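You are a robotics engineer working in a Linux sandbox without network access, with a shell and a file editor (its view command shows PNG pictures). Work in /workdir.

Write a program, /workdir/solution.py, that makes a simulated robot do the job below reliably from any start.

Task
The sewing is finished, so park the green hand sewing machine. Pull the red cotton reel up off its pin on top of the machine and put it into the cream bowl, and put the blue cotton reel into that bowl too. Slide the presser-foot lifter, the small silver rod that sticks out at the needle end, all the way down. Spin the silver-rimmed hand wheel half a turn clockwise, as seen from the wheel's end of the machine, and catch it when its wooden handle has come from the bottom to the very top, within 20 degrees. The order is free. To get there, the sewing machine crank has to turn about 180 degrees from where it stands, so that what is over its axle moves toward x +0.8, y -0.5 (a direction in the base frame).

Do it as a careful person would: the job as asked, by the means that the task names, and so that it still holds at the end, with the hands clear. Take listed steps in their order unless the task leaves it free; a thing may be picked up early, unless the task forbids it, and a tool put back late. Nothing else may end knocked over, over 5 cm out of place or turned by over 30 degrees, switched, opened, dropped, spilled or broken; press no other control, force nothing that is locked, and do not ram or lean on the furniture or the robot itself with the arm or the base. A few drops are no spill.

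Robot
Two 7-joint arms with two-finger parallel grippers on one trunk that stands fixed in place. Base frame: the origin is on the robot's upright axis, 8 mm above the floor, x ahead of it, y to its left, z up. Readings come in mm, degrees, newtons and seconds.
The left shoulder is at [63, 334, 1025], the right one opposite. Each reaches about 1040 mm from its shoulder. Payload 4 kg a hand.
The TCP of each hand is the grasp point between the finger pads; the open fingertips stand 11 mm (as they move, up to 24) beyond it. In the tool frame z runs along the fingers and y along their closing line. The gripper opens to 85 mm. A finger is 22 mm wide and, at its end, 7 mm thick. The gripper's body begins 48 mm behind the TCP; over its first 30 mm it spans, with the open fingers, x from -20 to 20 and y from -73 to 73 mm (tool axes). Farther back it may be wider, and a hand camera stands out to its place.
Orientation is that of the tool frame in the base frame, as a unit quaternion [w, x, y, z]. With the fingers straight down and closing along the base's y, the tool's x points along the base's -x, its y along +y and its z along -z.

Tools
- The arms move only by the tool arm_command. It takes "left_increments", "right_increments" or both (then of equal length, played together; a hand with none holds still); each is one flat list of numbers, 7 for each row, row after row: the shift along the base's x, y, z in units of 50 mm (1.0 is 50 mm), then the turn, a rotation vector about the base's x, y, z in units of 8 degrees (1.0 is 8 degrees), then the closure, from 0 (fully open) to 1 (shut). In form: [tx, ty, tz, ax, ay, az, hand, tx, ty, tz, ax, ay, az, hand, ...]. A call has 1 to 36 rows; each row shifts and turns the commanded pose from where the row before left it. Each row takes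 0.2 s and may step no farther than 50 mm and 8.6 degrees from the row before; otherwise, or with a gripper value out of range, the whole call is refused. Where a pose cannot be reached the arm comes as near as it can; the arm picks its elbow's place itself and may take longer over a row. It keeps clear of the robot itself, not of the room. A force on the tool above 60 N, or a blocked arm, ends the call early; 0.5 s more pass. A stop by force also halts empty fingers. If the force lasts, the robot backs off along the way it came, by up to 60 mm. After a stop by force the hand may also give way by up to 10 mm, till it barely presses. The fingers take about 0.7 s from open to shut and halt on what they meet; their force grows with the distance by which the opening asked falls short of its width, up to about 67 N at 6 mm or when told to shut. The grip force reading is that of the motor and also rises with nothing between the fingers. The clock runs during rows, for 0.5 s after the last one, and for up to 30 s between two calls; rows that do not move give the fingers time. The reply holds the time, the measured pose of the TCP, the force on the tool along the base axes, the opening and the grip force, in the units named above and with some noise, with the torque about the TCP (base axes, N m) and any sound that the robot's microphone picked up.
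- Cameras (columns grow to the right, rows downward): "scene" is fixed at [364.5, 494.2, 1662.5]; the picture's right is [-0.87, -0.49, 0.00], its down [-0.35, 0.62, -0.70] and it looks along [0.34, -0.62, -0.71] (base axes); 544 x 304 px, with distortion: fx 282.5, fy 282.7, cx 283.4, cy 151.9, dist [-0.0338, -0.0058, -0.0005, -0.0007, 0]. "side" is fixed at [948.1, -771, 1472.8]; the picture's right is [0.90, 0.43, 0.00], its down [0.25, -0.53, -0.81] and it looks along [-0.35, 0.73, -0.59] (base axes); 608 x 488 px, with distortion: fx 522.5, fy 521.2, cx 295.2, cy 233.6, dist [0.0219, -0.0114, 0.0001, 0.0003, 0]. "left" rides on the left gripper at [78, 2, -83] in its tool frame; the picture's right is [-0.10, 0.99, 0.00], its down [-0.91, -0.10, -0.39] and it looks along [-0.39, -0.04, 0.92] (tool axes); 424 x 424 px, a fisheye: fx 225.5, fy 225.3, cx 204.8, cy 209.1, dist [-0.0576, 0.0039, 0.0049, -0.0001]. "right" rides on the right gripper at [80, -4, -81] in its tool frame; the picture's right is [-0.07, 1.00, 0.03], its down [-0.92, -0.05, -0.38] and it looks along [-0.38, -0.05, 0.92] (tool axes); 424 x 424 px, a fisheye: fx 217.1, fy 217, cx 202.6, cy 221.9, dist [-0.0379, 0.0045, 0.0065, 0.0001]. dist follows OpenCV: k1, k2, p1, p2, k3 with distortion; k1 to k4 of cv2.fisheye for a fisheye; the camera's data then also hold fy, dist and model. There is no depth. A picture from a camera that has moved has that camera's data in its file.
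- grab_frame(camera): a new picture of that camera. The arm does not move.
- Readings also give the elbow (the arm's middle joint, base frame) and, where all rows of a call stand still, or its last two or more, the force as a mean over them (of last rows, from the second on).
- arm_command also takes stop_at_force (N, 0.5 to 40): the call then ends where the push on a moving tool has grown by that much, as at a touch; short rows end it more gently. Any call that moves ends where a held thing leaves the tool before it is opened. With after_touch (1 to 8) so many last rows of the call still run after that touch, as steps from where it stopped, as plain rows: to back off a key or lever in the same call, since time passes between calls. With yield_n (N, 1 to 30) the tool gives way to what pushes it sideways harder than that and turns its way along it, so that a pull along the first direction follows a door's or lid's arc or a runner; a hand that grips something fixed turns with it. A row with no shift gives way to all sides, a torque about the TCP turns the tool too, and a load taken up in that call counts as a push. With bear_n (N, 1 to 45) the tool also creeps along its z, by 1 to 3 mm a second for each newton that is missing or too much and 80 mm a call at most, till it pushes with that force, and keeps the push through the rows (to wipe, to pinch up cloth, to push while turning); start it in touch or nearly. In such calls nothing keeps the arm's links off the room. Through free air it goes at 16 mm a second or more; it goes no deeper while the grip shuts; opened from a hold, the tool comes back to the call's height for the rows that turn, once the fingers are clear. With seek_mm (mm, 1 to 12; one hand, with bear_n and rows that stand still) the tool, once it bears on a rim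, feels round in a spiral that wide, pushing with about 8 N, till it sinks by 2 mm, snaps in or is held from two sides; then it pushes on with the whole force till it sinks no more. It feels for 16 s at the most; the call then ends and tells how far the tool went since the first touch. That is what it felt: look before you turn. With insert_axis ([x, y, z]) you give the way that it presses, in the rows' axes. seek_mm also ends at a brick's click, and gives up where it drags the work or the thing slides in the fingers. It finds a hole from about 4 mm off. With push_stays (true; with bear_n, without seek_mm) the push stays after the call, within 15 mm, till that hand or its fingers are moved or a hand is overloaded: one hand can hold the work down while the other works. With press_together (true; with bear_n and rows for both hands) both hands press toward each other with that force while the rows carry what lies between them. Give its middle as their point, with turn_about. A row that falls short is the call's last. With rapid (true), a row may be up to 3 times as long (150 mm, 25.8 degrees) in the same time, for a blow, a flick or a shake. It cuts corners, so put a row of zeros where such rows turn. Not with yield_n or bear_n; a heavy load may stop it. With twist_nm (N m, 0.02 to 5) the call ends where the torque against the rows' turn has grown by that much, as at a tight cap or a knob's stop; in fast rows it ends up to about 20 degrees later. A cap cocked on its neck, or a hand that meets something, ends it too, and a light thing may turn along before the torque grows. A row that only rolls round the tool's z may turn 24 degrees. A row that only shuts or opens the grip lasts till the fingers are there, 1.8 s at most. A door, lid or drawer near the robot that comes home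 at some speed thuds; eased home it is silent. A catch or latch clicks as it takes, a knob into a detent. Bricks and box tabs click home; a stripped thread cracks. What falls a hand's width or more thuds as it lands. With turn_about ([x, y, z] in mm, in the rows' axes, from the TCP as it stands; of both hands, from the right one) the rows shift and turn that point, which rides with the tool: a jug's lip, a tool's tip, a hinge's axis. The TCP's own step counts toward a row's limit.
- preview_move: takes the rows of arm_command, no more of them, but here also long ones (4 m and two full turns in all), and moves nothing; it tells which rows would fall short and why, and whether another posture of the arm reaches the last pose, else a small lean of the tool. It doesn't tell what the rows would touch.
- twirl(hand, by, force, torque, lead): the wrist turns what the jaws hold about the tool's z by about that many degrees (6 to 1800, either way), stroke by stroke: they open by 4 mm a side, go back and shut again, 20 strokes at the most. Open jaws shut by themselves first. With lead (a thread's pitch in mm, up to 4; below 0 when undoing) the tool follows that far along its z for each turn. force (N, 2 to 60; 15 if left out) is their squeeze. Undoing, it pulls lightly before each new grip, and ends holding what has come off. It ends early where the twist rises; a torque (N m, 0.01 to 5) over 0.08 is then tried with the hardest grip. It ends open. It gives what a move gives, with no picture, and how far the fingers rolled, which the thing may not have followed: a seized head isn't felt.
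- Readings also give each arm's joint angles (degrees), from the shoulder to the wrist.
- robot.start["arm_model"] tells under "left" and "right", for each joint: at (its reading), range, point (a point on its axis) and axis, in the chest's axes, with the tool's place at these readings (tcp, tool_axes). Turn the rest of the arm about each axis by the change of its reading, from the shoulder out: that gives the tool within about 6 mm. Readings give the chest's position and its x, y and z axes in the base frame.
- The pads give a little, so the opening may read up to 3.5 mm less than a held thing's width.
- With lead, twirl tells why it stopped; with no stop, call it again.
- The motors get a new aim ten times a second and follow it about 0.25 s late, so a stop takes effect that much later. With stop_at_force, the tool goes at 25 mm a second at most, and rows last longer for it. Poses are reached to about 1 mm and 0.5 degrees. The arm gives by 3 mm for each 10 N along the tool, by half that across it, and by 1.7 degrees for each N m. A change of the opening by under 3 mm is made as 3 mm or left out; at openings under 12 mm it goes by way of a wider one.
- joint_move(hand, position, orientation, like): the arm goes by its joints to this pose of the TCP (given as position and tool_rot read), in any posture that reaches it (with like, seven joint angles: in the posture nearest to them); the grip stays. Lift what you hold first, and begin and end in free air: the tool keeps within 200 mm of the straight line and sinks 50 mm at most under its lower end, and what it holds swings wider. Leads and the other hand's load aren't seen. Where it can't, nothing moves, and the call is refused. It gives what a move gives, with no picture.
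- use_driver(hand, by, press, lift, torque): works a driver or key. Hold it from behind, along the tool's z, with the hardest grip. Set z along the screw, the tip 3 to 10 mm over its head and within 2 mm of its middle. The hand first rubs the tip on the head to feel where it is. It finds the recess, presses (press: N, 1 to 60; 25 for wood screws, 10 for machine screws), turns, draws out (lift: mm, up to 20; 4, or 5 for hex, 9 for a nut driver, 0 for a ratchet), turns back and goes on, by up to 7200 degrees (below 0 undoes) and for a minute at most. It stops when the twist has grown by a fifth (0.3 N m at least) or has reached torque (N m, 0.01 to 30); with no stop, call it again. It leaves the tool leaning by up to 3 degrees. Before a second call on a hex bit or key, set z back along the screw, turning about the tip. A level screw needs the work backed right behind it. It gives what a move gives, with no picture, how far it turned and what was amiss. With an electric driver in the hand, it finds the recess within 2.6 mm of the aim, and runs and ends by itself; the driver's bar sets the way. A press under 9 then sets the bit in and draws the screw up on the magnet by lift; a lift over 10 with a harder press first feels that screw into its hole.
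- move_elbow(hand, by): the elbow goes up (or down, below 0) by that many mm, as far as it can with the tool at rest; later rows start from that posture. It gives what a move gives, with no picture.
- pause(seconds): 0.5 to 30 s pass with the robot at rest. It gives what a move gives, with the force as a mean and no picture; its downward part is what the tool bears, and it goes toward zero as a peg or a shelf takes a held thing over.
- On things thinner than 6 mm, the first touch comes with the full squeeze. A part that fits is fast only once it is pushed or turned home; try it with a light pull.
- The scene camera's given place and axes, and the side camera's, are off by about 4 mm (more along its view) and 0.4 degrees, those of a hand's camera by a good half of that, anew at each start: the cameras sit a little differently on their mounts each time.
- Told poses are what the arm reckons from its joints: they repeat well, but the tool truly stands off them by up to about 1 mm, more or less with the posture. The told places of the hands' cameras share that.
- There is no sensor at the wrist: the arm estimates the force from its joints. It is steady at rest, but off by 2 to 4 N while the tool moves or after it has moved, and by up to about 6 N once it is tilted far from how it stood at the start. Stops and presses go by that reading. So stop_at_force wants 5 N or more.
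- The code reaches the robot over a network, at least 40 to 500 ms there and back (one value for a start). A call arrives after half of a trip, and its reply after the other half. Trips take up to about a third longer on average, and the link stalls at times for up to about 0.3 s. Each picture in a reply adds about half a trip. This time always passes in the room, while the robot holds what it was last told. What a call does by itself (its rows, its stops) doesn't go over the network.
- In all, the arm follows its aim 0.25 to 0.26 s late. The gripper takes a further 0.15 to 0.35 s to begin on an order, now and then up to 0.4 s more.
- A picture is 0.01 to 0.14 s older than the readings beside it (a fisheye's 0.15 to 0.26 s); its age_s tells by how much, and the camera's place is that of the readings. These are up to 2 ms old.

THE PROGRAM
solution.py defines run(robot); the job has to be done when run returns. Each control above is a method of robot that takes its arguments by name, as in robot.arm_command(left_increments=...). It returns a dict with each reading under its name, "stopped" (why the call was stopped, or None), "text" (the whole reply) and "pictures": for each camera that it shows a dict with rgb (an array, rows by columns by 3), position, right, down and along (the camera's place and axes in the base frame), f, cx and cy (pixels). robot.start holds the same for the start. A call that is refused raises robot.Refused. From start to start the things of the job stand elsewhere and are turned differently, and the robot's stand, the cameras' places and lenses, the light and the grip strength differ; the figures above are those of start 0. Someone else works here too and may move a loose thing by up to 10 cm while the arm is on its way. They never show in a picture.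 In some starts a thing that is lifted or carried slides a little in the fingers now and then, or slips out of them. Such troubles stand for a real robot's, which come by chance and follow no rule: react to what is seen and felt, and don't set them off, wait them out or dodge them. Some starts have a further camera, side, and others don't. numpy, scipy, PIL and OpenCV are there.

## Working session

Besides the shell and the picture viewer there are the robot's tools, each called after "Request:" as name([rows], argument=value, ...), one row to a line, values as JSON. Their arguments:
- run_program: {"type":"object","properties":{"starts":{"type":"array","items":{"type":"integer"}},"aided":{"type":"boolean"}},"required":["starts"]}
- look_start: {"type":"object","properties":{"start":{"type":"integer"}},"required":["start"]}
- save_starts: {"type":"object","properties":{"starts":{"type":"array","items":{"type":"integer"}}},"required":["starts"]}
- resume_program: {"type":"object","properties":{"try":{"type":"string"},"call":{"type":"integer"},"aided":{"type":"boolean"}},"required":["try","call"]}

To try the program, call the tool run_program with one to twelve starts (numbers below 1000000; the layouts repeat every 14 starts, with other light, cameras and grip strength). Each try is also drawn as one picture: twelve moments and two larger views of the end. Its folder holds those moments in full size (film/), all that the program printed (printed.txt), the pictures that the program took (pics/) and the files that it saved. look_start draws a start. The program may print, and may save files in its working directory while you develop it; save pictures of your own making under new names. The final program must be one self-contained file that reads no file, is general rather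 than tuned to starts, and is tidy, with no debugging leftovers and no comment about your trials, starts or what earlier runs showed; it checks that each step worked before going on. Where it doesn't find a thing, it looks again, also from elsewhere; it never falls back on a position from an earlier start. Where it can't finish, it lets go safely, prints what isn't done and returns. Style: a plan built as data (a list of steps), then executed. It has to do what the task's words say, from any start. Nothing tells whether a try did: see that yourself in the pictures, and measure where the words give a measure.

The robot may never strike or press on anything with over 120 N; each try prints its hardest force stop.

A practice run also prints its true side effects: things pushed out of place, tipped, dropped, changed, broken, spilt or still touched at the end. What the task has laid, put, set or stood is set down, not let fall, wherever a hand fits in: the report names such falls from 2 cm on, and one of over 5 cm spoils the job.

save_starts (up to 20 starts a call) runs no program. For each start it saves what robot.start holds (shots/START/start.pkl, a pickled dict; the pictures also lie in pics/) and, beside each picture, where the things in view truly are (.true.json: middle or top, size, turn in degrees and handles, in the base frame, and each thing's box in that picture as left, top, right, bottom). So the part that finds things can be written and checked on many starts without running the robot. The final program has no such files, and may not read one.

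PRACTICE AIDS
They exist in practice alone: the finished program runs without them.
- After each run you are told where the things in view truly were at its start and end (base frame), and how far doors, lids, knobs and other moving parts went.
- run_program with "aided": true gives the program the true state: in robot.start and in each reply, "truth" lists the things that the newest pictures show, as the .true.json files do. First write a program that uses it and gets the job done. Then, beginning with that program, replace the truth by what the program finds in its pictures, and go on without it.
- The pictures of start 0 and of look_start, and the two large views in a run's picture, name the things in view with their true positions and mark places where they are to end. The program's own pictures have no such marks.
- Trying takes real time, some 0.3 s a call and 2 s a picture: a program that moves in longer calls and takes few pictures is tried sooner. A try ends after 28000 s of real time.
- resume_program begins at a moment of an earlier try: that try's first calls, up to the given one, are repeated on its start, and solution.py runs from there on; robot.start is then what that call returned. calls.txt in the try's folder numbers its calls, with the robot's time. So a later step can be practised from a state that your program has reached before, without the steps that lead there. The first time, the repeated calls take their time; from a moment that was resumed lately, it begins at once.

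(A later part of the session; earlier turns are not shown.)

```bash
cd /workdir && cat src/a_geometry.py src/b_things.py src/c1_view.py
```

```text
"""Park the green hand sewing machine.

Both cotton reels go into the bowl, the presser-foot lifter goes down and the hand wheel is
turned until its handle is on top. PLAN, at the end of the file, lists the steps.

Lengths are in mm. The machine's own frame lies on the desk under the reel pin: x runs along
the axle toward the needle end, z is up.
"""
import copy
import itertools
from contextlib import suppress
from dataclasses import dataclass, field, replace
from functools import cached_property, partial

import cv2
import numpy as np
from scipy.ndimage import correlate1d, uniform_filter
from scipy.spatial.transform import Rotation

# ---------------------------------------------------------------------------------- geometry

X, Y, Z = np.eye(3)


def norm(v):
    return np.linalg.norm(v, axis=-1)


def unit(v):
    v = np.asarray(v, float)
    return v / (norm(v)[..., None] + 1e-12)


def level(v):
    return np.asarray(v, float) * (1, 1, 0)


def at_height(point, z):
    return np.array([point[0], point[1], z])


def heading(degrees):
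    return np.array([np.cos(np.radians(degrees)), np.sin(np.radians(degrees)), 0.0])


def bearing(v):
    return np.degrees(np.arctan2(v[1], v[0]))


def wrap(degrees):
    return (degrees + 180) % 360 - 180


def turn(axis, degrees):
    return Rotation.from_rotvec(np.radians(degrees) * np.asarray(axis)).as_matrix()


def rotation_vector(matrix):
    return Rotation.from_matrix(matrix).as_rotvec()


def frame(z, x):
    """The rotation with this z axis whose x axis is as near to x as it can be."""
    z = unit(z)
    y = unit(np.cross(z, x))
    return np.column_stack([np.cross(y, z), y, z])


def frame_about(z):
    return frame(z, np.eye(3)[np.argmin(np.abs(z))])


def leaning_hand(azimuth, tilt):
    """Fingers down and closing level, then swung by tilt toward the camera's side, azimuth."""
    out, tilt = heading(azimuth), np.radians(tilt)
    return frame(np.sin(tilt) * out - np.cos(tilt) * Z, np.cos(tilt) * out + np.sin(tilt) * Z)


def ring(centre, axis, radius, count=24):
    t = np.linspace(0, 2 * np.pi, count, endpoint=False)
    return np.asarray(centre) + radius * np.column_stack([np.cos(t), np.sin(t)]) @ frame_about(axis).T[:2]


def cone(a, b, radius_a, radius_b):
    """Corner points of a round solid from a to b."""
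    axis = np.subtract(b, a)
    return np.vstack([ring(a, axis, radius_a), ring(b, axis, radius_b)])


def block(low, high, rounding=0.0):
    """Corner points of a box with rounded edges."""
    corners = np.array(list(itertools.product(*zip(np.add(low, rounding), np.subtract(high, rounding)))))
    if not rounding:
        return corners
    ball = unit([v for v in itertools.product((-1, 0, 1), repeat=3) if any(v)])
    return (corners[:, None] + rounding * ball).reshape(-1, 3)


def outside_by(excess):
    """Signed distance to a solid, from how far a point exceeds each of its extents."""
    return norm(np.maximum(excess, 0)) + np.minimum(excess.max(-1), 0)


def box_distance(points, low, high):
    return outside_by(np.maximum(np.subtract(low, points), points - high))


def cylinder_distance(points, centre, axis, radius, length):
    offset = points - centre
    along = offset @ axis
    across = norm(offset - along[..., None] * axis)
    return outside_by(np.stack([across - radius, np.abs(along) - length / 2], -1))


# -------------------------------------------------------------------------------- the things


@dataclass
class Machine:
    """Where the sewing machine stands, and its shape in its own frame."""

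    origin: np.ndarray
    yaw: float
    size: float = 1.0

    BED_HEIGHT = 44.0
    REEL_SEAT = np.array([0.0, 0.0, 254.0])
    AXLE_HEIGHT = 205.0
    CRANK_RADIUS = 60.0
    HANDLE_WIDTH = 18.0
    ROD = np.array([250.0, -14.4, 150.0])
    ROD_WIDTH = 10.0
    ROD_TRAVEL = 27.0
    BASE = ((-171, -120, 0), (289, 120, BED_HEIGHT))
    BULK = [BASE,
            ((-103, -43, 0), (-17, 43, 74)),
            ((-93, -33, 0), (-27, 33, 235)),
            ((-125, -22, 184), (224, 22, 232)),
            ((180, -23, 126), (224, 23, 245)),
            ((190, -20, 0), (224, 20, 126)),
            ((200, -18, 0), (216, 12, 272))]
    GREEN_PARTS = [block((-110, -89.5, 43), (250, 89.5, 44)),
                   cone((-60, 0, 44), (-60, 0, 74), 42, 33),
                   cone((-60, 0, 74), (-60, 0, 233), 33, 22),
                   cone((-80, 0, 208), (200, 0, 208), 22, 22),
                   block((180, -23, 127), (223, 23, 244), 10)]
    OTHER_PARTS = [cone((-118, 0, 205), (-168, 0, 205), 74, 74),
                   cone((-88, 0, 205), (-120, 0, 205), 24, 24),
                   cone((0, 0, 228), (0, 0, 282), 20, 20),
                   block((165, -38, 44), (255, 38, 48)),
                   block((194, -20, 44), (224, 20, 124)),
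                   block((200, -20, 243), (218, 14, 272)),
                   block((226, -22, 115), (266, -6, 158))]

    @property
    def rot(self):
        return turn(Z, self.yaw)

    def place(self, local):
        return self.origin + self.size * np.asarray(local, float) @ self.rot.T

    def local(self, points):
        return (points - self.origin) @ self.rot / self.size

    def on_crank(self, angle, x=-200.0, radius=CRANK_RADIUS):
        """A point of the crank when it is turned clockwise from the bottom by angle."""
        return self.place(x * X + self.AXLE_HEIGHT * Z - radius * turn(X, angle) @ Z)

    def on_pin(self, points):
        return norm(self.local(points) - self.REEL_SEAT) < 25

    def solids(self):
        return [self.place(part) for part in self.GREEN_PARTS]

    def crank(self, angle):
        """The wooden handle and its arm as solids."""
        return [cone(self.on_crank(angle, -162), self.on_crank(angle, -218), 8, 9.5),
                cone(self.on_crank(angle, -157, 12), self.on_crank(angle, -157), 4, 4)]

    def lifter(self, drop):
        return [self.place(cone(self.ROD - 22 * X, self.ROD + 12 * X, 4.8, 4.8) - drop * Z)]

    def distance(self, points):
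        """Distance to the machine, leaving out handle, lifter and reel pin."""
        p = self.local(points)
        parts = [box_distance(p, low, high) for low, high in self.BULK]
        parts.append(cylinder_distance(p, (-144, 0, self.AXLE_HEIGHT), X, 71, 40))
        return np.min(parts, 0) * self.size


@dataclass
class Bowl:
    """Where the bowl stands; origin is the middle of its foot."""

    origin: np.ndarray
    yaw: float = 0.0
    size: float = 1.0

    RADIUS = 54.5
    ROOM = 42.0
    HEIGHT = 51.0
    WALL = 4.0
    INSIDE = np.array([(0, 4), (29, 4), (35, 10), (42, 22), (47, 36), (50, 51)], float)

    def place(self, local):
        return self.origin + self.size * np.asarray(local, float)

    def solids(self):
        return [self.place(ring(self.HEIGHT * Z, Z, self.RADIUS, 48))]

    def distance(self, points):
        p = (points - self.origin) / self.size
        cut = np.stack([norm(p[..., :2]), p[..., 2]], -1)
        line = self.INSIDE + np.array([0.4, -0.4]) * self.WALL
        gaps = []
        for a, b in zip(line, line[1:]):
            share = np.clip((cut - a) @ (b - a) / ((b - a) @ (b - a)), 0, 1)
            gaps.append(norm(cut - a - share[..., None] * (b - a)))
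        return (np.min(gaps, 0) - self.WALL / 2) * self.size

    def holds(self, reel):
        p = (reel.centre - self.origin) / self.size
        return norm(p[:2]) < self.ROOM and p[2] < self.HEIGHT + 15


@dataclass
class Reel:
    """Where a reel is; likeness tells how well the pictures bore that out."""

    colour: str
    centre: np.ndarray
    axis: np.ndarray
    likeness: float = 1.0

    RADIUS = 15.7
    LENGTHS = {"red": 36.0, "blue": 42.0}

    @property
    def length(self):
        return self.LENGTHS[self.colour]

    def extent(self, direction):
        return abs(self.axis @ direction) * self.length + norm(np.cross(self.axis, direction)) * 2 * self.RADIUS

    def rims(self):
        end = self.axis * self.length / 2
        return cone(self.centre - end, self.centre + end, self.RADIUS, self.RADIUS)

    def spheres(self):
        return [(*self.centre + share * self.length * self.axis, self.RADIUS) for share in (-0.4, 0, 0.4)]

    def distance(self, points):
        return cylinder_distance(points, self.centre, self.axis, self.RADIUS, self.length)


@dataclass
class Wall:
    point: np.ndarray
    normal: np.ndarray

    def distance(self, points):
        return (points - self.point) @ self.normal


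@dataclass
class Scene:
    """What is known about the work; None stands for not known."""

    machine: Machine = None
    wall: Wall = None
    bowl: Bowl = None
    reels: dict = field(default_factory=lambda: dict.fromkeys(Reel.LENGTHS))
    crank_angle: float = 0.0
    lifter_down: bool = False

    @property
    def desk(self):
        return self.machine.origin[2]

    @property
    def middle(self):
        return self.machine.place((120, 80, 0))

    def in_bowl(self, colour):
        return bool(self.bowl and self.reels[colour] and self.bowl.holds(self.reels[colour]))

    def move_bowl(self, bowl):
        """Notes where the bowl is now, with the reels in it; returns how far it has gone."""
        shift = level(bowl.origin - self.bowl.origin) if self.bowl else np.zeros(3)
        for colour in filter(self.in_bowl, self.reels):
            self.reels[colour].centre += shift
        self.bowl = bowl
        return norm(shift)

    def things(self, ignore=None):
        reels = [reel for colour, reel in self.reels.items() if colour != ignore]
        return [thing for thing in (self.machine, self.wall, self.bowl, *reels) if thing]

    def distance(self, points, ignore=None):
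        """Distance to the nearest thing; ignore names a reel's colour or the handle."""
        gaps = [points[..., 2] - self.desk] + [thing.distance(points) for thing in self.things(ignore)]
        if ignore != "handle":
            handle = self.machine.on_crank(self.crank_angle, -193)
            gaps.append(cylinder_distance(points, handle, self.machine.rot @ X, 14, 62))
        return np.min(gaps, 0)


# ---------------------------------------------------------------------------------- pictures


class View:
    """One picture with its camera; spheres are the robot's parts that may hide things in it."""

    def __init__(self, camera, picture, spheres):
        self.camera, self.spheres = camera, spheres
        self.rgb = np.asarray(picture["rgb"], np.float32)
        self.eye = np.array(picture["position"], float)
        self.axes = unit([picture["right"], picture["down"], picture["along"]])
        self.focal = np.array([picture["f"], picture.get("fy", picture["f"])])
        self.centre = np.array([picture["cx"], picture["cy"]]) - 0.5
        self.lens = np.pad(np.array(picture.get("dist", ()), float), (0, 5))
        self.fisheye = picture.get("model") == "fisheye"

    def remounted(self, mount):
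        """The view with its camera set right by a small shift and turn, both in the camera's axes."""
        view = copy.copy(self)
        shift, swing = mount.reshape(2, 3) @ self.axes
        view.eye, view.axes = self.eye - shift, self.axes @ Rotation.from_rotvec(swing).as_matrix()
        return view

    def project(self, points):
        """Columns and rows of the points; far outside the picture for those out of view."""
        x, y, z = np.moveaxis((points - self.eye) @ self.axes.T, -1, 0)
        k, across = self.lens, np.hypot(x, y) + 1e-9
        angle = np.arctan2(across, z)
        if self.fisheye:
            s = np.minimum(angle, 1.4) ** 2
            scale = angle * (1 + s * (k[0] + s * (k[1] + s * (k[2] + s * k[3])))) / across
            u, v = x * scale, y * scale
        else:
            slope = np.tan(np.minimum(angle, 1.3))
            x, y, s = x * slope / across, y * slope / across, np.minimum(slope, 1.4) ** 2
            scale = 1 + s * (k[0] + s * (k[1] + s * k[4])) + 2 * (k[2] * y + k[3] * x)
            u, v = x * scale + k[3] * s, y * scale + k[2] * s
        return self.centre + self.focal * np.stack([u, v], -1)

    def pixel_size(self, points):
        return norm(points - self.eye) / self.focal[0]

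    def silhouette(self, solids):
        """Mask of the convex solids, each given by its corner points."""
        mask = np.zeros(self.rgb.shape[:2], np.uint8)
        for solid in solids:
            if (unit(solid - self.eye) @ self.axes[2]).min() > 0:
                cv2.fillPoly(mask, [np.int32(16 * self.project(outline(self, solid)[0]))], 1, shift=4)
        return mask

    @cached_property
    def hidden(self):
        """Mask of the robot and of the black corners that a fisheye leaves."""
        discs = [ring(sphere[:3], sphere[:3] - self.eye, sphere[3], 12) for sphere in self.spheres]
        corners = cv2.morphologyEx(np.uint8(cv2.blur(self.rgb, (3, 3)).max(2) < 9), cv2.MORPH_OPEN, np.ones((5, 5)))
        mask = cv2.morphologyEx(self.silhouette(discs) | corners, cv2.MORPH_CLOSE, np.ones((11, 11)))
        return cv2.dilate(mask, np.ones((9, 9))) > 0

    @cached_property
    def colours(self):
        """Red, green and blue as shares of those of light grey things; not a number where hidden."""
        shown = self.rgb[~self.hidden][::7] + 1
        greys = shown[(shown.min(1) > 0.75 * shown.max(1)) & (shown[:, 1] >= np.median(shown[:, 1]))]
        grey = np.median(greys, 0) if len(greys) > 50 else np.float32(160)
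        return np.where(self.hidden[..., None], np.float32(np.nan), self.rgb / grey)

    @cached_property
    def tints(self):
        """Logarithms of green over red, of blue over green and of the brightness."""
        red, green, blue = np.log(cv2.GaussianBlur(self.colours, (3, 3), 0.7) + 0.05).transpose(2, 0, 1)
        return np.dstack([green - red, blue - green, (red + green) / 2])

    def read(self, image, points):
        """The image's values where it shows these points."""
        return read_pixels(image, self.project(points))


def read_pixels(image, pixels):
    flat = np.float32(pixels).reshape(-1, 2)
    table = np.pad(flat, ((0, 1024 - len(flat) % 1024), (0, 0))).reshape(-1, 1024, 2)
    values = cv2.remap(image, table, None, cv2.INTER_LINEAR, borderValue=(np.nan,) * 4)
    return values.reshape(-1, *image.shape[2:])[:len(flat)].reshape(pixels.shape[:-1] + image.shape[2:])
```

```bash
cd /workdir && cat src/c2_outline.py src/c3_machine.py
```

```text
def ramp(values, zero, one):
    return np.clip((values - zero) / (one - zero), 0, 1)


def known_mean(values, axis=0, least=1):
    """Mean of the values that are numbers, fading to zero where there are fewer than least."""
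    return np.nansum(values, axis) / np.maximum(np.isfinite(values).sum(axis), least)


def agreed(scores):
    """One score from those of several views: what the two that see it best agree on."""
    best = np.sort(scores, 0)[-2:]
    return np.sqrt(best[0] * best[-1])


def contrast(tints, others, plain=0.2):
    return ramp(norm((tints - others) * (1, 1, 0.4)), plain / 5, plain)


def grid(*axes):
    return np.stack(np.meshgrid(*axes, indexing="ij"), -1)


# --------------------------------------------------------------------------- fitting outlines

MOUNT_ERROR = np.array([2.3, 2.3, 4.0, 0.004, 0.004, 0.004])
POINTS_PER_CLUE = 4


def outline(view, solid):
    """Points along the outline of a convex solid as the view shows it, and their outward normals."""
    rays = (solid - view.eye) @ frame_about(solid.mean(0) - view.eye)
    corners = solid[cv2.convexHull(np.float32(rays[:, :2] / rays[:, 2:]), returnPoints=False).ravel()]
    sides = np.roll(corners, -1, 0) - corners
    normals = np.cross(sides, unit(corners - view.eye))
    walked = np.cumsum([0, *norm(normals)])
    at = np.interp(np.arange(0, walked[-1], 2 * view.pixel_size(solid[0])), walked, np.arange(len(walked)))
    side = at.astype(int)
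    return corners[side] + (at - side)[:, None] * sides[side], unit(normals[side])


def opposites(points, normals):
    """For each point of an outline, the index of the one straight across from it."""
    return (unit(points[:, None] - points) * normals[:, None]).sum(-1).argmax(1)


def free_outline(view, solids, screens):
    """The outline of all the solids together, without the stretches that the screens cross."""
    points, normals = (np.vstack(part) for part in zip(*(outline(view, solid) for solid in solids)))
    covered = np.float32(view.silhouette(solids + screens))
    beyond = points + np.array([2.5, 4.5])[:, None, None] * view.pixel_size(points)[:, None] * normals
    free = view.read(covered, beyond).max(0) < 0.5
    return points[free], normals[free]


def find_edges(view, image, points, normals, reach):
    """How far along each normal the image steps up most, and by how much; not a number where hidden."""
    step = view.pixel_size(points) / 2
    count = int(max(5, reach / np.median(step)))
    offsets = step[:, None] * np.arange(-count - 4, count + 5)
    profile = view.read(image, points[:, None] + offsets[..., None] * normals[:, None])
    rise = correlate1d(profile, np.array([-1, -2, -2, 0, 2, 2, 1]) / 5)[:, 3:-3]
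    best = np.argmax(np.nan_to_num(rise[:, 1:-1]), 1)
    before, peak, after = (rise[np.arange(len(rise)), best + k] for k in range(3))
    fraction = np.clip((after - before) / (4 * peak - 2 * before - 2 * after + 1e-6), -1, 1)
    return (best - count + fraction) * step, peak


@dataclass
class Fit:
    """A fitted thing, the share of its outline that each view bears out, and each camera's correction."""

    thing: object
    shares: np.ndarray
    mounts: dict


def fit_outline(thing, spread, views, shade, reaches, screens):
    """Moves the thing until its outline lies where the image shade(view) steps up.

    spread tells how far its x, y, z, turn and size may be off; the cameras' mounts give a little too.
    Each round looks for the steps within one of the reaches. screens(thing) lists solids that disturb.
    """
    cameras = sorted({view.camera for view in views})
    slots = {name: 5 + 6 * k + np.arange(6) for k, name in enumerate(cameras)}
    spread = np.concatenate([spread] + [MOUNT_ERROR * (0.7 if name in HANDS else 1) for name in cameras])
    images, state, posed = [shade(view) for view in views], np.zeros(len(spread)), thing
    for reach in reaches:
        rows, shares = [np.zeros((0, len(state) + 3))], np.zeros(len(views))
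        for k, image in enumerate(images):
            slot = slots[views[k].camera]
            view = views[k].remounted(state[slot])
            points, normals = free_outline(view, posed.solids(), screens(posed))
            if len(points) < 10:
                continue
            offset, rise = find_edges(view, image, points, normals, reach)
            rays, arms = points - view.eye, points - posed.origin
            effect = np.zeros((len(points), len(state)))
            effect[:, :5] = np.column_stack([normals, np.cross(arms, normals)[:, 2], (arms * normals).sum(1)])
            effect[:, slot] = np.hstack([normals @ view.axes.T, np.cross(rays, normals) @ view.axes.T])
            scatter, shown = np.hypot(0.5 * view.pixel_size(points), reach / 5), np.isfinite(offset)
            rows.append(np.column_stack([effect, offset, scatter, ramp(rise, 0.02, 0.12)])[shown])
            shares[k] = ((abs(offset) < 2 * scatter) & (rise > 0.05)).sum() / max(shown.sum(), 20)
        table = np.vstack(rows)
        effect, (offset, scatter, trust), change = table[:, :-3], table[:, -3:].T, 0 * state
        for _ in range(5):
            weight = trust / (scatter ** 2 + (offset - effect @ change) ** 2) / POINTS_PER_CLUE
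            change = np.linalg.solve(effect.T * weight @ effect + np.diag(spread ** -2.0),
                                     effect.T * weight @ offset - state / spread ** 2)
        state += change
        posed = replace(thing, origin=thing.origin + state[:3], yaw=thing.yaw + np.degrees(state[3]),
                        size=thing.size + state[4])
    return Fit(posed, shares, {name: state[slot] for name, slot in slots.items()})


# ----------------------------------------------------------------------- finding the machine

GOOD_FIT = 0.6


def greenness(view):
    green, blue, light = view.tints.transpose(2, 0, 1)
    return ramp(green, 0.0, 0.14) * ramp(abs(blue), 0.35, 0.2) * ramp(light, -0.3, -0.6)


def red_level(view):
    return view.colours[..., 0]


def fit_machine(machine, views):
    """The machine measured by its outline, and the share of that outline which each view bears out."""
    return fit_outline(replace(machine, size=1.0), (60, 60, 60, 0.3, 0.02), views, red_level, (30, 20, 14, 9, 6, 4, 4),
                       lambda posed: [posed.place(part) for part in Machine.OTHER_PARTS])


def find_machine(views):
    """Searches all places and headings for green where the machine is green and none around it."""
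    cell = 16.0
    places = grid(np.arange(-700, 1500, cell), np.arange(-1400, 1400, cell), np.arange(560, 1250, cell))
    green = known_mean([view.read(greenness(view), places) for view in views])
    inside = [(x, y, 44) for x in range(-90, 160, 48) for y in (-70, 0, 70)] + [(230, 65, 44), (230, -65, 44)]
    inside += [(-61, 0, z) for z in range(80, 220, 16)] + [(x, 0, 208) for x in range(-48, 200, 32)]
    inside += [(208, 0, z) for z in range(144, 230, 16)]
    outside = [(x, y, 44) for x in range(-100, 260, 50) for y in (-115, 115)]
    outside += [(x, y, 44) for x in (-140, 275) for y in (-70, 0, 70)] + [(x, 0, 272) for x in range(-60, 220, 40)]
    outside += [(x, y, 44) for x in (192, 216) for y in (-16, 16)]
    anchor = np.array([64, 0, 44])
    seeds = np.argwhere(uniform_filter(green, (7, 7, 1)) > 0.4)
    found = []
    for yaw in range(0, 360, 8):
        means = []
        for marks in (inside, outside):
            cells = seeds[:, None] + np.round((marks - anchor) @ turn(Z, yaw).T / cell).astype(int)
            means.append(green.take(np.ravel_multi_index(cells.T, green.shape, mode="clip")).mean(0))
        score = means[0] - means[1]
        if score.max(initial=0) > 0.3:
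            found.append((score.max(), Machine(places[tuple(seeds[score.argmax()])] - turn(Z, yaw) @ anchor, yaw)))
    for _, guess in sorted(found, key=lambda pair: -pair[0])[:3]:
        fit = fit_machine(guess, views)
        if fit.shares.max() > GOOD_FIT:
            return fit.thing
    return None


def find_wall(views, machine):
    """The wall stands where the desk's red-brown ends in a long line behind the machine."""
    middle, lines = machine.place(60 * X), []
    offsets, lengths = np.arange(130, 700, 10.0), np.arange(-500, 501, 20.0)
    for normal in map(heading, range(0, 360, 2)):
        points = middle - offsets[:, None, None] * normal + lengths[:, None] * np.cross(Z, normal)
        shifts = np.array([12, -12, -60])[:, None, None, None] * normal
        desk, foot, wall = np.stack([ramp(view.read(view.tints, points + shifts)[..., 0], -0.15, -0.3) for view in views], 1)
        score = known_mean(desk * (1 - foot) * (1 - wall), (0, 2), least=len(lengths)) * (offsets > middle @ normal)
        lines.append((score.max(), Wall(middle - offsets[score.argmax()] * normal, normal)))
    score, wall = max(lines, key=lambda line: line[0])
    global DBG; DBG=score
    return wall if score > 0.4 else None


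def best_outline(views, values, solids_at, plain, least):
    """The value for which the solids' outlines run best along edges in the pictures; None if none does."""
    def score(view, solids):
        marks = []
        for points, normals in (outline(view, solid) for solid in solids):
            gap = np.maximum(2.2, 1.3 * view.pixel_size(points))[:, None] * normals
            edge = contrast(view.read(view.tints, points - gap), view.read(view.tints, points + gap), plain)
            marks.extend(np.minimum(edge, edge[opposites(points, normals)]))
        return known_mean(marks, least=0.6 * len(marks))

    scores = np.array([[score(view, solids_at(value)) for value in values] for view in views])
    scores = uniform_filter(agreed(scores), 3)
    global DBG; DBG=scores
    return float(values[scores.argmax()]) if scores.max() > least else None


def find_crank_angle(views, machine, expected):
    """Looks for the handle near the angle at which it is expected, and then all round."""
    for within, least in ((30, 0.56), (180, 0.66)):
        angle = best_outline(views, expected + np.arange(-within, within, 2), machine.crank, 0.11, least)
        if angle is not None:
            return wrap(angle - 90) + 90
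    return None


def find_lifter_drop(views, machine):
    return best_outline(views, np.arange(-5, Machine.ROD_TRAVEL + 6), machine.lifter, 0.2, 0.85)
```

```bash
cd /workdir && cat src/c4_small.py src/d_arm.py
```

```text
# -------------------------------------------------------------- finding the bowl and the reels

SEARCH_RADIUS = 620.0
DESK_DEPTH = 580.0


def disc(centre, radius, spacing):
    """Level grid points within radius of centre."""
    steps = np.arange(-(radius // spacing), radius // spacing + 1) * spacing
    offsets = grid(steps, steps, [0]).reshape(-1, 3)
    return centre + offsets[norm(offsets) <= radius]


def desk_places(scene, near, within):
    """Grid points on the desk within some distance of near."""
    places = disc(at_height(near, scene.desk), within, 4)
    if scene.wall:
        places = places[abs(scene.wall.distance(places) - DESK_DEPTH / 2) < DESK_DEPTH / 2]
    return places


def paleness(view):
    green, blue, light = view.tints.transpose(2, 0, 1)
    return ramp(abs(green), 0.24, 0.14) * ramp(abs(blue + 0.12), 0.3, 0.18) * ramp(light, -1.3, -0.9)


def find_bowl(views, scene, near, within):
    """Looks for a pale disc over the desk and measures it by its rim."""
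    places = desk_places(scene, near, within)
    rings = [places[:, None] + ring(Bowl.HEIGHT * Z, Z, Bowl.RADIUS + gap, 16) for gap in (-14, -6, 7)]
    scores = []
    for view in views:
        inner, edge, beyond = view.read(paleness(view), np.array(rings))
        scores.append(known_mean(np.fmin(inner, edge) * (1 - beyond), 1, least=7))
    score = agreed(scores)
    global DBG; DBG=[]
    for _ in range(3):
        if score.max(initial=0) < GOOD_FIT:
            break
        best = places[score.argmax()]
        fit = fit_outline(Bowl(best), (20, 20, 1.5, 0.001, 0.02), views,
                          lambda view: -view.colours[..., 2], (8, 5, 4, 4), lambda bowl: [])
        DBG+=[score.max(),agreed(fit.shares)] #DBG
        if score.max() * agreed(fit.shares) > GOOD_FIT and abs(fit.thing.size - 1) < 0.12:
            return fit.thing
        score[norm(places - best) < 30] = 0
    return None


def woodiness(tints):
    green, blue, light = np.moveaxis(tints, -1, 0)
    return ramp(abs(green + 0.14), 0.24, 0.1) * ramp(abs(blue + 0.28), 0.26, 0.12) * ramp(light, -1.4, -0.7)


def threadiness(tints, colour):
    green, blue, _ = np.moveaxis(tints, -1, 0)
    if colour == "blue":
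        return ramp(blue, -0.05, 0.22) * ramp(green, -0.35, -0.05)
    return ramp(green, -0.2, -0.45) * ramp(blue - green / 2, 0.02, 0.22)


def reel_likeness(view, colour, centres, axes):
    """How well the view bears out each reel pose: wooden end, thread, and the hole of the red reel.

    Probes come in pairs: the one inside an edge has to have the right colour, the one outside another.
    """
    radius, length = Reel.RADIUS, Reel.LENGTHS[colour]
    sight = unit(view.eye - centres)[:, None]
    facing = (axes[:, None] * sight).sum(-1, keepdims=True)
    axis, facing = np.where(facing < 0, -axes[:, None], axes[:, None]), abs(facing)
    aside = unit(np.cross(axis, sight + 1e-6))
    gap = np.maximum(2.5, 1.4 * view.pixel_size(centres))[:, None, None]
    end = centres[:, None] + axis * length / 2

    def spokes(degrees, about=axis, width=1):
        angles = np.radians(degrees)[:, None]
        return unit(np.cos(angles) * np.cross(aside, about) + width * np.sin(angles) * aside)

    def tints(points):
        return view.read(view.tints, points)

    def evidence(likeness, inside, outside, shading):
        stray = norm((inside - known_mean(inside, 1)[:, None]) * (1, 1, 1 / shading))
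        marks = likeness * contrast(inside, outside)
        return known_mean(marks, 1, least=0.75 * marks.shape[1]) * ramp(known_mean(stray, 1), 0.1 * shading, 0.04 * shading)

    around = np.arange(15, 360, 30)
    face = tints(end + (radius - np.minimum(gap / (facing + 0.01), 7)) * spokes(around))
    beyond = tints(end + radius * spokes(around) + gap * spokes(around, sight, facing + 0.05))
    middle = tints(end + np.tile([1.5, 6, 6], 6)[:, None] * spokes(np.arange(0, 360, 20)))
    hole = ramp(known_mean(face[..., 2], 1) - np.nan_to_num(middle[..., 2], nan=np.inf).min(1), 0.06, 0.25)
    wood = evidence(woodiness(face), face, beyond, 2.5) * (1 - 0.7 * abs(hole - (colour == "red")))

    around, along = np.array([(-90, 0.3), (-90, 0.7), (90, 0.3), (90, 0.7), (-40, 0), (40, 0), (-40, 1), (40, 1)]).T
    outward = spokes(around, sight, facing + 0.05) * np.where(along, 1, -1)[:, None]
    side = tints(end + radius * spokes(around / 2) - length * (0.25 + 0.5 * along[:, None]) * axis)
    beyond = tints(end + radius * spokes(around) - length * along[:, None] * axis + gap * outward)
    thread = evidence(threadiness(side, colour), side, beyond, 5)

    end_shows, side_shows = ramp(facing, 0.2, 0.9).ravel(), ramp(facing ** 2, 0.92, 0.2).ravel()
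    return (end_shows * wood + side_shows * thread) / (end_shows + side_shows)


def patches(views, places, likeness):
    """The places where a reel-sized patch stands out most from what is around it."""
    scores = []
    for view in views:
        image = likeness(view.tints)
        inner, outer = (known_mean(view.read(image, places + ring(0 * Z, Z, r, 6)[:, None])) for r in (7, 30))
        scores.append(np.clip(inner - outer, 0, 1))
    return places[np.argsort(agreed(scores))[-600:]]


def reel_poses(colour, views, scene, near, within):
    """Poses in which the reel might rest: centres, axes, and whether each is free to lean."""
    length, machine, bowl = Reel.LENGTHS[colour], scene.machine, scene.bowl
    lying = [heading(azimuth) for azimuth in range(0, 180, 20)]
    leaning = [unit(Z + 0.8 * heading(azimuth)) for azimuth in range(0, 360, 45)]
    places = desk_places(scene, near, within)
    places[box_distance(machine.local(places + Z), *Machine.BASE) < 0, 2] += Machine.BED_HEIGHT
    groups = [(disc(machine.place(Machine.REEL_SEAT), 9, 3), [Z], False)] if colour == "red" else []
    if bowl:
        places = places[norm(level(places - bowl.origin)) > Bowl.RADIUS]
        groups += [(disc(bowl.place(z * Z), 32, 4), [Z] + leaning + lying[::2], True) for z in (23, 44)]
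    groups += [(patches(views, places + length * Z, woodiness) - length / 2 * Z, [Z], False),
               (patches(views, places + Reel.RADIUS * Z, lambda tints: threadiness(tints, colour)), lying, False)]
    poses = [(*centre, *axis, free) for centres, axes, free in groups for centre in centres for axis in axes]
    poses = np.reshape(poses, (-1, 7))
    for other in scene.reels.values():
        if other and other.colour != colour:
            poses = poses[other.distance(poses[:, :3]) > 3]
    return np.split(poses[norm(level(poses[:, :3] - near)) <= within], (3, 6), 1)


def find_reel(colour, views, scene, near, within, benefit=0.0):
    """Scores the poses that the reel might have, and homes in on the best by shaking them."""
    centres, axes, free = reel_poses(colour, views, scene, near, within)
    if not len(centres):
        return None

    def scored():
        likeness = agreed([reel_likeness(view, colour, centres, axes) for view in views])
        return likeness + benefit * scene.machine.on_pin(centres) - 0.1 * free.ravel() * ramp(norm(level(axes)), 0, 0.3)

    chance = np.random.default_rng(0)
    for keep, copies, shake in ((100, 25, 2.0), (40, 25, 1.5), (20, 25, 1.0), (1, 900, 1.5)):
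        best = np.argsort(-scored())[:keep].repeat(copies)
        shift, swing = shake * chance.normal(size=(2, len(best), 3)) * (np.arange(len(best)) % copies > 0)[:, None]
        free = free[best]
        centres = centres[best] + np.where(free, shift * (1, 1, 2), level(shift))
        axes = unit(axes[best] + np.cross(np.where(free, swing / 20, swing * Z / 12), axes[best]))
    score = scored()
    best = score > score.max() - 0.05
    global DBG; DBG=score.max()
    reel = Reel(colour, centres[best].mean(0), unit(axes[best].mean(0)), score.max())
    return reel if reel.likeness > 0.68 else None


def spot_reel(colour, views, scene, near, within):
    """The best match for the reel; on its pin, where little shows of it, it has the benefit of the doubt."""
    searches = [(near, within), (scene.bowl.origin, Bowl.ROOM)] + [(scene.machine.origin, 10, 0.16)] * (colour == "red")
    reels = [find_reel(colour, views, scene, *search) for search in searches]
    return max(filter(None, reels), key=lambda reel: reel.likeness, default=None)


# -------------------------------------------------------------------------------- kinematics

HANDS = ("left", "right")
FULL_OPENING = 85.0
CAMERA_ON_TOOL = np.array([79.0, 0.0, -82.0])
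LINK_RADIUS = 55.0


def finger_reach(opening):
    """How far the fingertips stand beyond the TCP; they swing forward as they close."""
    return np.sqrt(57.2 ** 2 - (opening / 2 - 5) ** 2) - 32.3


def hand_spheres(opening):
    """Rows of x, y, z and radius in the tool frame that cover gripper, camera and wrist."""
    half, tip = opening / 2, finger_reach(opening)
    side = [(x, half + 3.7, tip - back, 4.5) for x in (-7, 0, 7) for back in (4, 11, 18, 26, 34)]
    side += [(0, half + 8, tip - 25, 7), (0, half + 12, tip - 35, 8), (0, half + 18, tip - 43, 8)]
    side += [(x, half + 8, tip - 46, 7.5) for x in (-13, 0, 13)]
    side += [(x, half + 25, tip - 51, 7.5) for x in (-7, 7)]
    side += [(x, 0.7 * half + 10, -46, 12) for x in (-9, 9)]
    side += [(0, 0.7 * half + 35, tip - 67, 13), (0, 0.3 * half + 49, -66, 14), (0, 52, -82, 18)]
    side += [(0, 18, -70, 21), (0, 30, -100, 32), (52, 22, -150, 32)]
    middle = [(0, 0, -115, 42), (79, 0, -92, 28), (-45, 0, -125, 22)]
    middle += [(0, 0, -z, 50) for z in (160, 210, 260, 310)]
    return np.array(side + [(x, -y, z, r) for x, y, z, r in side] + middle, float)


class Arm:
    """Kinematics of one arm, for many postures (rows of seven angles in radians) at once."""

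    LEVER = 300.0

    def __init__(self, start, hand):
        model = start["arm_model"][hand]
        chest, axes = np.array(start["chest position"]), np.array(start["chest axes"])
        self.rest = np.radians(model["at"])
        self.low, self.high = np.radians(model["range"]).T
        self.points = chest + np.array(model["point"]) @ axes
        self.axes = unit(np.array(model["axis"]) @ axes)
        self.tcp = chest + np.array(model["tcp"]) @ axes
        self.tool = (np.array(model["tool_axes"]) @ axes).T
        self.shoulder = self.points[1]

    def forward(self, q):
        """Tool places and rotations, with the joints' points and axes."""
        rot, shift = np.tile(np.eye(3), (len(q), 1, 1)), np.zeros((len(q), 3))
        points, axes = [], []
        for point, axis, angle in zip(self.points, self.axes, (q - self.rest).T):
            points.append(rot @ point + shift)
            axes.append(rot @ axis)
            rot = rot @ Rotation.from_rotvec(angle[:, None] * axis).as_matrix()
            shift = points[-1] - rot @ point
        return rot @ self.tcp + shift, rot @ self.tool, np.stack(points, 1), np.stack(axes, 1)

    def solve(self, q, places, rotations, steps, keep_swivel=False):
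        """Postures near q that reach the poses, and how far they miss them."""
        for step in range(steps + 1):
            tcp, tool, points, axes = self.forward(q)
            error = np.hstack([(places - tcp) / self.LEVER,
                               rotation_vector(rotations @ tool.transpose(0, 2, 1))])
            if step == steps:
                return q, norm(error) * self.LEVER
            effect = np.concatenate([np.cross(axes, tcp[:, None] - points) / self.LEVER, axes], -1)
            if keep_swivel:
                effect[:, 2] = 0
            gram = effect.transpose(0, 2, 1) @ effect + 1e-3 * np.eye(6)
            change = (effect @ np.linalg.solve(gram, error[..., None]))[..., 0]
            q = q + change / np.maximum(1, np.abs(change).max(1, keepdims=True) / 0.6)

    def postures(self, places, rotations, swivel):
        """Elbow-up postures for the poses, with the upper arm rolled by swivel."""
        wrist = places - self.LEVER * rotations[..., 2] - self.shoulder
        q = np.tile(np.radians([0, 25, swivel, 90, 0, 60, 0]), (len(places), 1))
        q[:, 0] = np.arctan2(wrist[:, 1], wrist[:, 0]) * np.sign(self.axes[0, 2])
        q, _ = self.solve(q, places, rotations, 22, keep_swivel=True)
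        return np.radians(wrap(np.degrees(q)))

    def margin(self, q):
        return np.degrees(np.minimum(q - self.low, self.high - q).min(-1))

    def links(self, q):
        """Points along upper arm and forearm."""
        points = self.forward(q)[2]
        shares = np.linspace(0, 1, 5)[:, None]
        return np.concatenate([points[:, None, a] * (1 - shares) + points[:, None, b] * shares
                               for a, b in ((1, 3), (3, 5))], 1)
```

```bash
cd /workdir && cat src/e_plan.py src/f_body.py src/h_plan.py src/spy.py
```

```text
# ------------------------------------------------------------------------------------ routes


@dataclass
class Route:
    """One way for one hand to make a move: named (place, rotation) poses, in order."""

    hand: str
    poses: dict
    cost: float
    arcs: list = None
    final_tilt: float = None
    posture: np.ndarray = None


def between(start, end, count):
    """count poses on the straight way from start to end, the end included."""
    shares = np.arange(1, count + 1)[:, None] / count
    swing = rotation_vector(end[1] @ start[1].T)
    return start[0] + shares * (end[0] - start[0]), Rotation.from_rotvec(shares * swing).as_matrix() @ start[1]


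def step_count(start, end, mm, degrees):
    swing = np.degrees(np.arccos(np.clip((np.trace(end[1] @ start[1].T) - 1) / 2, -1, 1)))
    return int(max(1, np.ceil(norm(end[0] - start[0]) / mm), np.ceil(swing / degrees)))


def sample_routes(routes):
    """Places and rotations along the routes, equally many for each."""
    longest = max(len(route.poses) for route in routes)
    chains = [list(route.poses.values()) for route in routes]
    chains = [chain + chain[-1:] * (longest - len(chain)) for chain in chains]
    counts = [max(step_count(chain[i], chain[i + 1], 22, 12) for chain in chains) for i in range(longest - 1)]
    places, rotations = [], []
    for chain in chains:
        legs = [between(a, b, n) for a, b, n in zip(chain[:1] + chain, chain, [1] + counts)]
        places.append(np.concatenate([leg[0] for leg in legs]))
        rotations.append(np.concatenate([leg[1] for leg in legs]))
    return np.array(places), np.array(rotations)


def carried(places, rotations, offsets):
    """Tool-frame offsets in the base frame, for any number of poses."""
    return places[..., None, :] + offsets @ np.swapaxes(rotations, -1, -2)


class Planner:
    """Keeps the routes that the arms can follow clear of everything, and ranks them."""

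    SWIVELS = (0, -30, 30)
    BATCH = 60

    def __init__(self, arms, scene):
        self.arms, self.scene = arms, scene

    def rank(self, routes, postures, opening, ignore=None, from_here=False):
        """With from_here the arm starts as it stands; else it may take any posture at the first pose."""
        spheres, ranked = hand_spheres(opening), []
        for hand in {route.hand for route in routes}:
            own = [route for route in routes if route.hand == hand]
            ranked += self.feasible(hand, own, postures, spheres, ignore, from_here)
        return sorted(ranked, key=lambda route: route.cost)

    def feasible(self, hand, routes, postures, spheres, ignore, from_here):
        """The most promising routes that this hand's arm can follow, with their full cost and first posture."""
        arm, found = self.arms[hand], []
        places, rotations = sample_routes(routes)
        gap = self.hand_gap(places, rotations, spheres, ignore)[:, int(from_here):].min(1)
        cost = np.array([route.cost for route in routes]) + np.clip(5 - gap, 0, None)
        stretch = norm(places - 310 * rotations[..., 2] - arm.shoulder)
        clear = np.flatnonzero((gap > 1) & (stretch.max(1) < 730) & (stretch.min(1) > 250))
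        queue = clear[np.argsort(cost[clear])]
        while len(queue) and len(found) < 12:
            batch, queue = np.split(queue, [self.BATCH])
            if from_here:
                first = np.tile(postures[hand], (len(batch), 1))
            else:
                first = self.first_postures(arm, places[batch, 0], rotations[batch, 0])
            which = np.tile(batch, len(first) // len(batch))
            total = cost[which] + self.arm_cost(hand, postures, first, places[which], rotations[which])
            if not from_here:
                total += self.transfer_cost(hand, postures, first, spheres)
            found += [replace(routes[i], cost=c, posture=q) for i, c, q in zip(which, total, first) if c < np.inf]
        return found

    def first_postures(self, arm, places, rotations):
        q = np.concatenate([arm.postures(places, rotations, swivel) for swivel in self.SWIVELS])
        flipped = q * (1, 1, 1, 1, 1, -1, 1) - np.pi * np.sign(q) * (0, 0, 0, 0, 1, 0, 1)
        return np.concatenate([q, flipped])

    def hand_gap(self, places, rotations, spheres, ignore=None):
        return (self.scene.distance(carried(places, rotations, spheres[:, :3]), ignore) - spheres[:, 3]).min(-1)

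    def link_gap(self, hand, postures, q):
        """How far the links stay from the things and from the other arm."""
        other = HANDS[hand == "left"]
        tcp, _, joints, _ = self.arms[other].forward(postures[other][None])
        others = np.vstack([self.arms[other].links(postures[other][None])[0], np.linspace(joints[0, 5], tcp[0], 4)])
        links = self.arms[hand].links(q)
        apart = norm(links[:, :, None] - others).min((1, 2)) - LINK_RADIUS
        return np.minimum(self.scene.distance(links).min(1), apart) - LINK_RADIUS

    def arm_cost(self, hand, postures, q, places, rotations):
        """Follows the routes as the arm would; infinite where it cannot."""
        arm, track, miss = self.arms[hand], [], 0
        for k in range(places.shape[1]):
            q, error = arm.solve(q, places[:, k], rotations[:, k], 3)
            track.append(q)
            miss = np.maximum(miss, error)
        track = np.stack(track, 1)
        margin = arm.margin(track).min(1)
        gap = np.min([self.link_gap(hand, postures, q) for q in track.transpose(1, 0, 2)[::-3]], 0)
        angles = np.degrees(track)
        elbow_bend, wrist_bend = angles[..., 3].min(1), np.abs(angles[..., 5]).min(1)
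        cost = (np.clip(20 - margin, 0, None) / 3 + np.clip(45 - elbow_bend, 0, None) / 4
                + np.clip(25 - wrist_bend, 0, None) / 5 + np.clip(80 - gap, 0, None) / 15
                + np.abs(angles[..., 2]).max(1) / 25 + np.abs(np.diff(angles, axis=1)).sum((1, 2)) / 400)
        return np.where((miss < 2) & (margin > 4) & (gap > 25), cost, np.inf)

    def transfer_cost(self, hand, postures, goals, spheres):
        """Cost of the joint move to each first posture."""
        arm, gap = self.arms[hand], np.inf
        for share in np.linspace(0.1, 0.9, 7):
            q = postures[hand] + share * (goals - postures[hand])
            tcp, tool, _, _ = arm.forward(q)
            gap = np.minimum(gap, np.minimum(self.hand_gap(tcp, tool, spheres), self.link_gap(hand, postures, q)))
        cost = np.degrees(np.abs(goals - postures[hand])).sum(1) / 250 + np.clip(80 - gap, 0, None) / 10
        return np.where(gap > 20, cost, np.inf)


# --------------------------------------------------------------------------------- the robot


class Setback(Exception):
    """A step did not go as it should."""


@dataclass
class Load:
    """A reel in a hand: its pose in the tool frame, and the tilt at which the hand is to set it down."""

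    hand: str
    reel: Reel
    tilt: float


class Body:
    """The robot's controls in terms of poses, and its latest readings."""

    MOST_ROWS = 36

    def __init__(self, robot):
        self.robot = robot
        self.readings = robot.start
        self.arms = {hand: Arm(robot.start, hand) for hand in HANDS}
        self.closure = dict.fromkeys(HANDS, 0.0)
        self.aim = {hand: self.pose(hand) for hand in HANDS}
        self.fixed_cameras = [name for name in robot.start["pictures"] if name not in HANDS]
        self.mounts = {}
        self.load = None

    def pose(self, hand):
        w, *xyz = self.readings[f"{hand}_tool_rot"]
        return np.array(self.readings[f"{hand}_position"], float), Rotation.from_quat([*xyz, w]).as_matrix()

    def width(self, hand):
        return self.readings[f"{hand}_width"]

    def force(self, hand):
        return np.array(self.readings[f"{hand}_force"], float)

    @property
    def postures(self):
        return {hand: np.radians(self.readings[f"{hand}_joint angles"]) for hand in HANDS}

    def spheres(self):
        """Both arms, and what they hold, as rows of x, y, z and radius in the base frame."""
        rows = []
        for hand, q in self.postures.items():
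            own = hand_spheres(self.width(hand))
            if self.load and self.load.hand == hand:
                own = np.vstack([own, self.load.reel.spheres()])
            links = self.arms[hand].links(q[None])[0]
            rows.append(np.column_stack([carried(*self.pose(hand), own[:, :3]), own[:, 3]]))
            rows.append(np.column_stack([links, np.full(len(links), LINK_RADIUS)]))
        return np.vstack(rows)

    def rest(self, seconds):
        self.readings = self.robot.pause(seconds=seconds)

    def start_views(self):
        return [View(name, picture, self.spheres()) for name, picture in self.robot.start["pictures"].items()]

    def view(self, camera):
        """A new picture, taken once the arms are at rest."""
        self.rest(0.5)
        view = View(camera, self.robot.grab_frame(camera=camera)["pictures"][camera], self.spheres())
        return view.remounted(self.mounts.get(camera, np.zeros(6)))

    def fixed_views(self):
        return [self.view(camera) for camera in self.fixed_cameras]

    def rows(self, hand, poses, mm, degrees):
        rows, start = [], self.aim[hand]
        for end in poses:
            count = step_count(start, end, mm, degrees)
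            swing = np.degrees(rotation_vector(end[1] @ start[1].T))
            rows += [[*(end[0] - start[0]) / count / 50, *swing / count / 8, self.closure[hand]]] * count
            start = end
        return rows

    def drive(self, hand, *poses, mm=20, degrees=6, **options):
        """Leads the hand's aim through the poses, by mm and degrees a row at most.

        Returns why it was stopped, or None.
        """
        rows = self.rows(hand, poses, mm, degrees) + [[0] * 6 + [self.closure[hand]]]
        for first in range(0, len(rows), self.MOST_ROWS):
            numbers = np.ravel(rows[first:first + self.MOST_ROWS]).tolist()
            self.readings = self.robot.arm_command(**{f"{hand}_increments": numbers}, **options)
            if self.readings["stopped"]:
                self.aim[hand] = self.pose(hand)
                return self.readings["stopped"]
        if poses:
            self.aim[hand] = poses[-1]
        return None

    def move(self, hand, *poses, **options):
        """Goes through the poses in free air and checks that the hand arrived."""
        for way in (poses, poses[-1:]):
            stopped = self.drive(hand, *way, **options)
            if stopped:
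                raise Setback(stopped)
            if step_count(self.pose(hand), poses[-1], 3, 2) == 1:
                return
            self.aim[hand] = self.pose(hand)
        if step_count(self.pose(hand), poses[-1], 6, 4) > 1:
            raise Setback(f"the {hand} hand fell short of its aim")

    def set_opening(self, hand, opening):
        """Drives the fingers to this opening; returns the one they reach."""
        self.closure[hand] = float(np.clip(1 - opening / FULL_OPENING, 0, 1))
        self.drive(hand)
        return self.width(hand)

    def can_follow(self, hand, poses):
        numbers = np.ravel(self.rows(hand, poses, np.inf, 90)[:self.MOST_ROWS]).tolist()
        try:
            return "fall short" not in self.robot.preview_move(**{f"{hand}_increments": numbers})["text"]
        except self.robot.Refused:
            return False

    def swing_to(self, hand, pose, posture, halvings=2):
        """Goes to the pose by the joints, in halves if it must; tells whether it got there."""
        x, y, z, w = Rotation.from_matrix(pose[1]).as_quat().tolist()
        try:
            self.readings = self.robot.joint_move(hand=hand, position=pose[0].tolist(), orientation=[w, x, y, z],
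                                                  like=np.degrees(posture).tolist())
        except self.robot.Refused:
            halfway = (self.postures[hand] + posture) / 2
            tcp, tool, _, _ = self.arms[hand].forward(halfway[None])
            return (halvings > 0 and self.swing_to(hand, (tcp[0], tool[0]), halfway, halvings - 1)
                    and self.swing_to(hand, pose, posture, halvings - 1))
        arrived = step_count(self.pose(hand), pose, 6, 4) == 1
        self.aim[hand] = pose if arrived else self.pose(hand)
        return arrived


# ---------------------------------------------------------------------------------- the plan


@dataclass(frozen=True)
class Step:
    """A skill of Job, the check that it worked, the arguments of both, and how often to try."""

    name: str
    action: object
    check: object
    arguments: tuple = ()
    tries: int = 3
    needs_survey: bool = True


PLAN = [
    Step("find the machine and the bowl", Job.survey, Job.knows_scene, needs_survey=False),
    Step("put the red reel into the bowl", Job.stow_reel, Job.reel_is_stowed, ("red",), tries=5),
    Step("put the blue reel into the bowl", Job.stow_reel, Job.reel_is_stowed, ("blue",), tries=5),
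    Step("see that the red reel is in the bowl, too", Job.stow_reel, Job.reel_is_stowed, ("red",), tries=2),
    Step("slide the presser-foot lifter down", Job.lower_lifter, Job.lifter_is_down),
    Step("turn the hand wheel until its handle is on top", Job.turn_wheel, Job.handle_is_on_top, tries=4),
    Step("take the hands clear", Job.stand_back, Job.hands_are_clear, needs_survey=False),
]


def attempt(job, name, action):
    """Runs the action; on a setback it says why and frees the hands. Tells whether the action ran through."""
    troubles = Setback, job.body.robot.Refused
    try:
        action()
        return True
    except troubles as trouble:
        print(f"{name}: {trouble}")
        with suppress(*troubles):
            job.recover()
        return False


def carry_out(job, step):
    """Tries the step until its check holds; after a setback the scene is surveyed anew."""
    for _ in range(step.tries):
        if step.needs_survey and not job.surveyed and not job.body.load and not attempt(job, step.name, job.survey):
            continue
        if attempt(job, step.name, partial(step.action, job, *step.arguments)) and step.check(job, *step.arguments):
            return True
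    if job.body.load:
        attempt(job, "set the reel down", job.set_down)
    return False


def run(robot):
    job, not_done = Job(robot), []
    for index, step in enumerate(PLAN):
        if not carry_out(job, step):
            not_done.append(step)
            if not job.scene.machine or job.body.load:
                not_done += PLAN[index + 1:]
                break
    print("Not done: " + "; ".join(step.name for step in not_done) if not_done else "The sewing machine is parked.")


import pickle,traceback,time,contextlib
np.set_printoptions(precision=1,suppress=True,linewidth=200)
TRUTH={};DBG=0;FAULT=None
class Spy:
    def __init__(s,robot): s.r=robot;s.start=robot.start;s.Refused=robot.Refused;s.job=None;s.n=0;s.note(robot.start)
    def note(s,rep):
        for t in rep.get('truth') or []: TRUTH[t['name']]=t
    def __getattr__(s,name):
        def call(**kw):
            if FAULT:
                rep=FAULT(s,name,kw)
                if rep: return rep
            try: rep=getattr(s.r,name)(**kw)
            except s.Refused as e: print('REFUSED',name,e);raise
            s.note(rep)
            h=kw.get('hand') or ('left' if 'left_increments' in kw else 'right')
            if name=='preview_move':
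                if 'every row' not in rep['text']: print('PREVIEW',rep['text'].replace('\n',' '))
            elif name in('arm_command','joint_move'):
                m=s.job.scene.machine;p=np.array(rep[h+'_position']);F=np.array(rep[h+'_force'])
                print(' %6.1f'%rep['t'],name[:3],h[0],m.local(p) if m else p,'F',F@m.rot if m else F,'w',rep[h+'_width'],'q',np.round(rep[h+'_joint angles']).astype(int))
                x=[rep['stopped'] or '',*[l for l in rep['text'].split('\n') if 'sound' in l or 'heard' in l]]
                if any(x): print('STOP %.0f'%rep['t'],*x)
            elif name=='grab_frame':
                s.n+=1;where=[f.name for f in traceback.extract_stack()][-5:-2]
                print('       pic',s.n,kw['camera'],where)
                pickle.dump(dict(name=kw['camera'],picture=rep['pictures'][kw['camera']],spheres=s.job.body.spheres(),mount=s.job.body.mounts.get(kw['camera'],np.zeros(6)),scene={k:v and vars(v) for k,v in vars(s.job.scene).items() if k in('machine','wall','bowl')},readings={k:v for k,v in s.job.body.readings.items() if k!='pictures'},truth=dict(TRUTH),seen=[t['name'] for t in rep.get('truth') or []],where=where,held=s.job.body.load and s.job.body.load.reel.colour),open('view%03d.pkl'%s.n,'wb'))
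            return rep
        return call
def _logged(name):
    f=globals()[name]
    def g(*a):
        t=time.process_time();r=f(*a);x=r
        if isinstance(r,Fit): x=r.thing,np.int32(100*r.shares)
        print('       ',name,a[0] if isinstance(a[0],str) else '',a[-1] if np.isscalar(a[-1]) else '',str(x).replace('np.float64','').replace('array',''),'score',np.round(np.max(DBG,initial=0) if name!='find_bowl' else DBG,2).tolist(),'cpu %.1f'%(time.process_time()-t));return r
    globals()[name]=g
for _n in 'fit_machine find_wall find_bowl find_reel find_crank_angle find_lifter_drop'.split(): _logged(_n)
_run=run;_init=Job.__init__
def _i(s,robot): robot.job=s;_init(s,robot)
Job.__init__=_i
def run(robot):
    with open('log.txt','w') as f, contextlib.redirect_stdout(f):
        try:_run(Spy(robot))
        except Exception: traceback.print_exc(file=f)
        print('cpu %.0f'%time.process_time())
    print(''.join(l[:160].rstrip()+'\n' for l in open('log.txt') if l[0]!=' ')[:1000])
```

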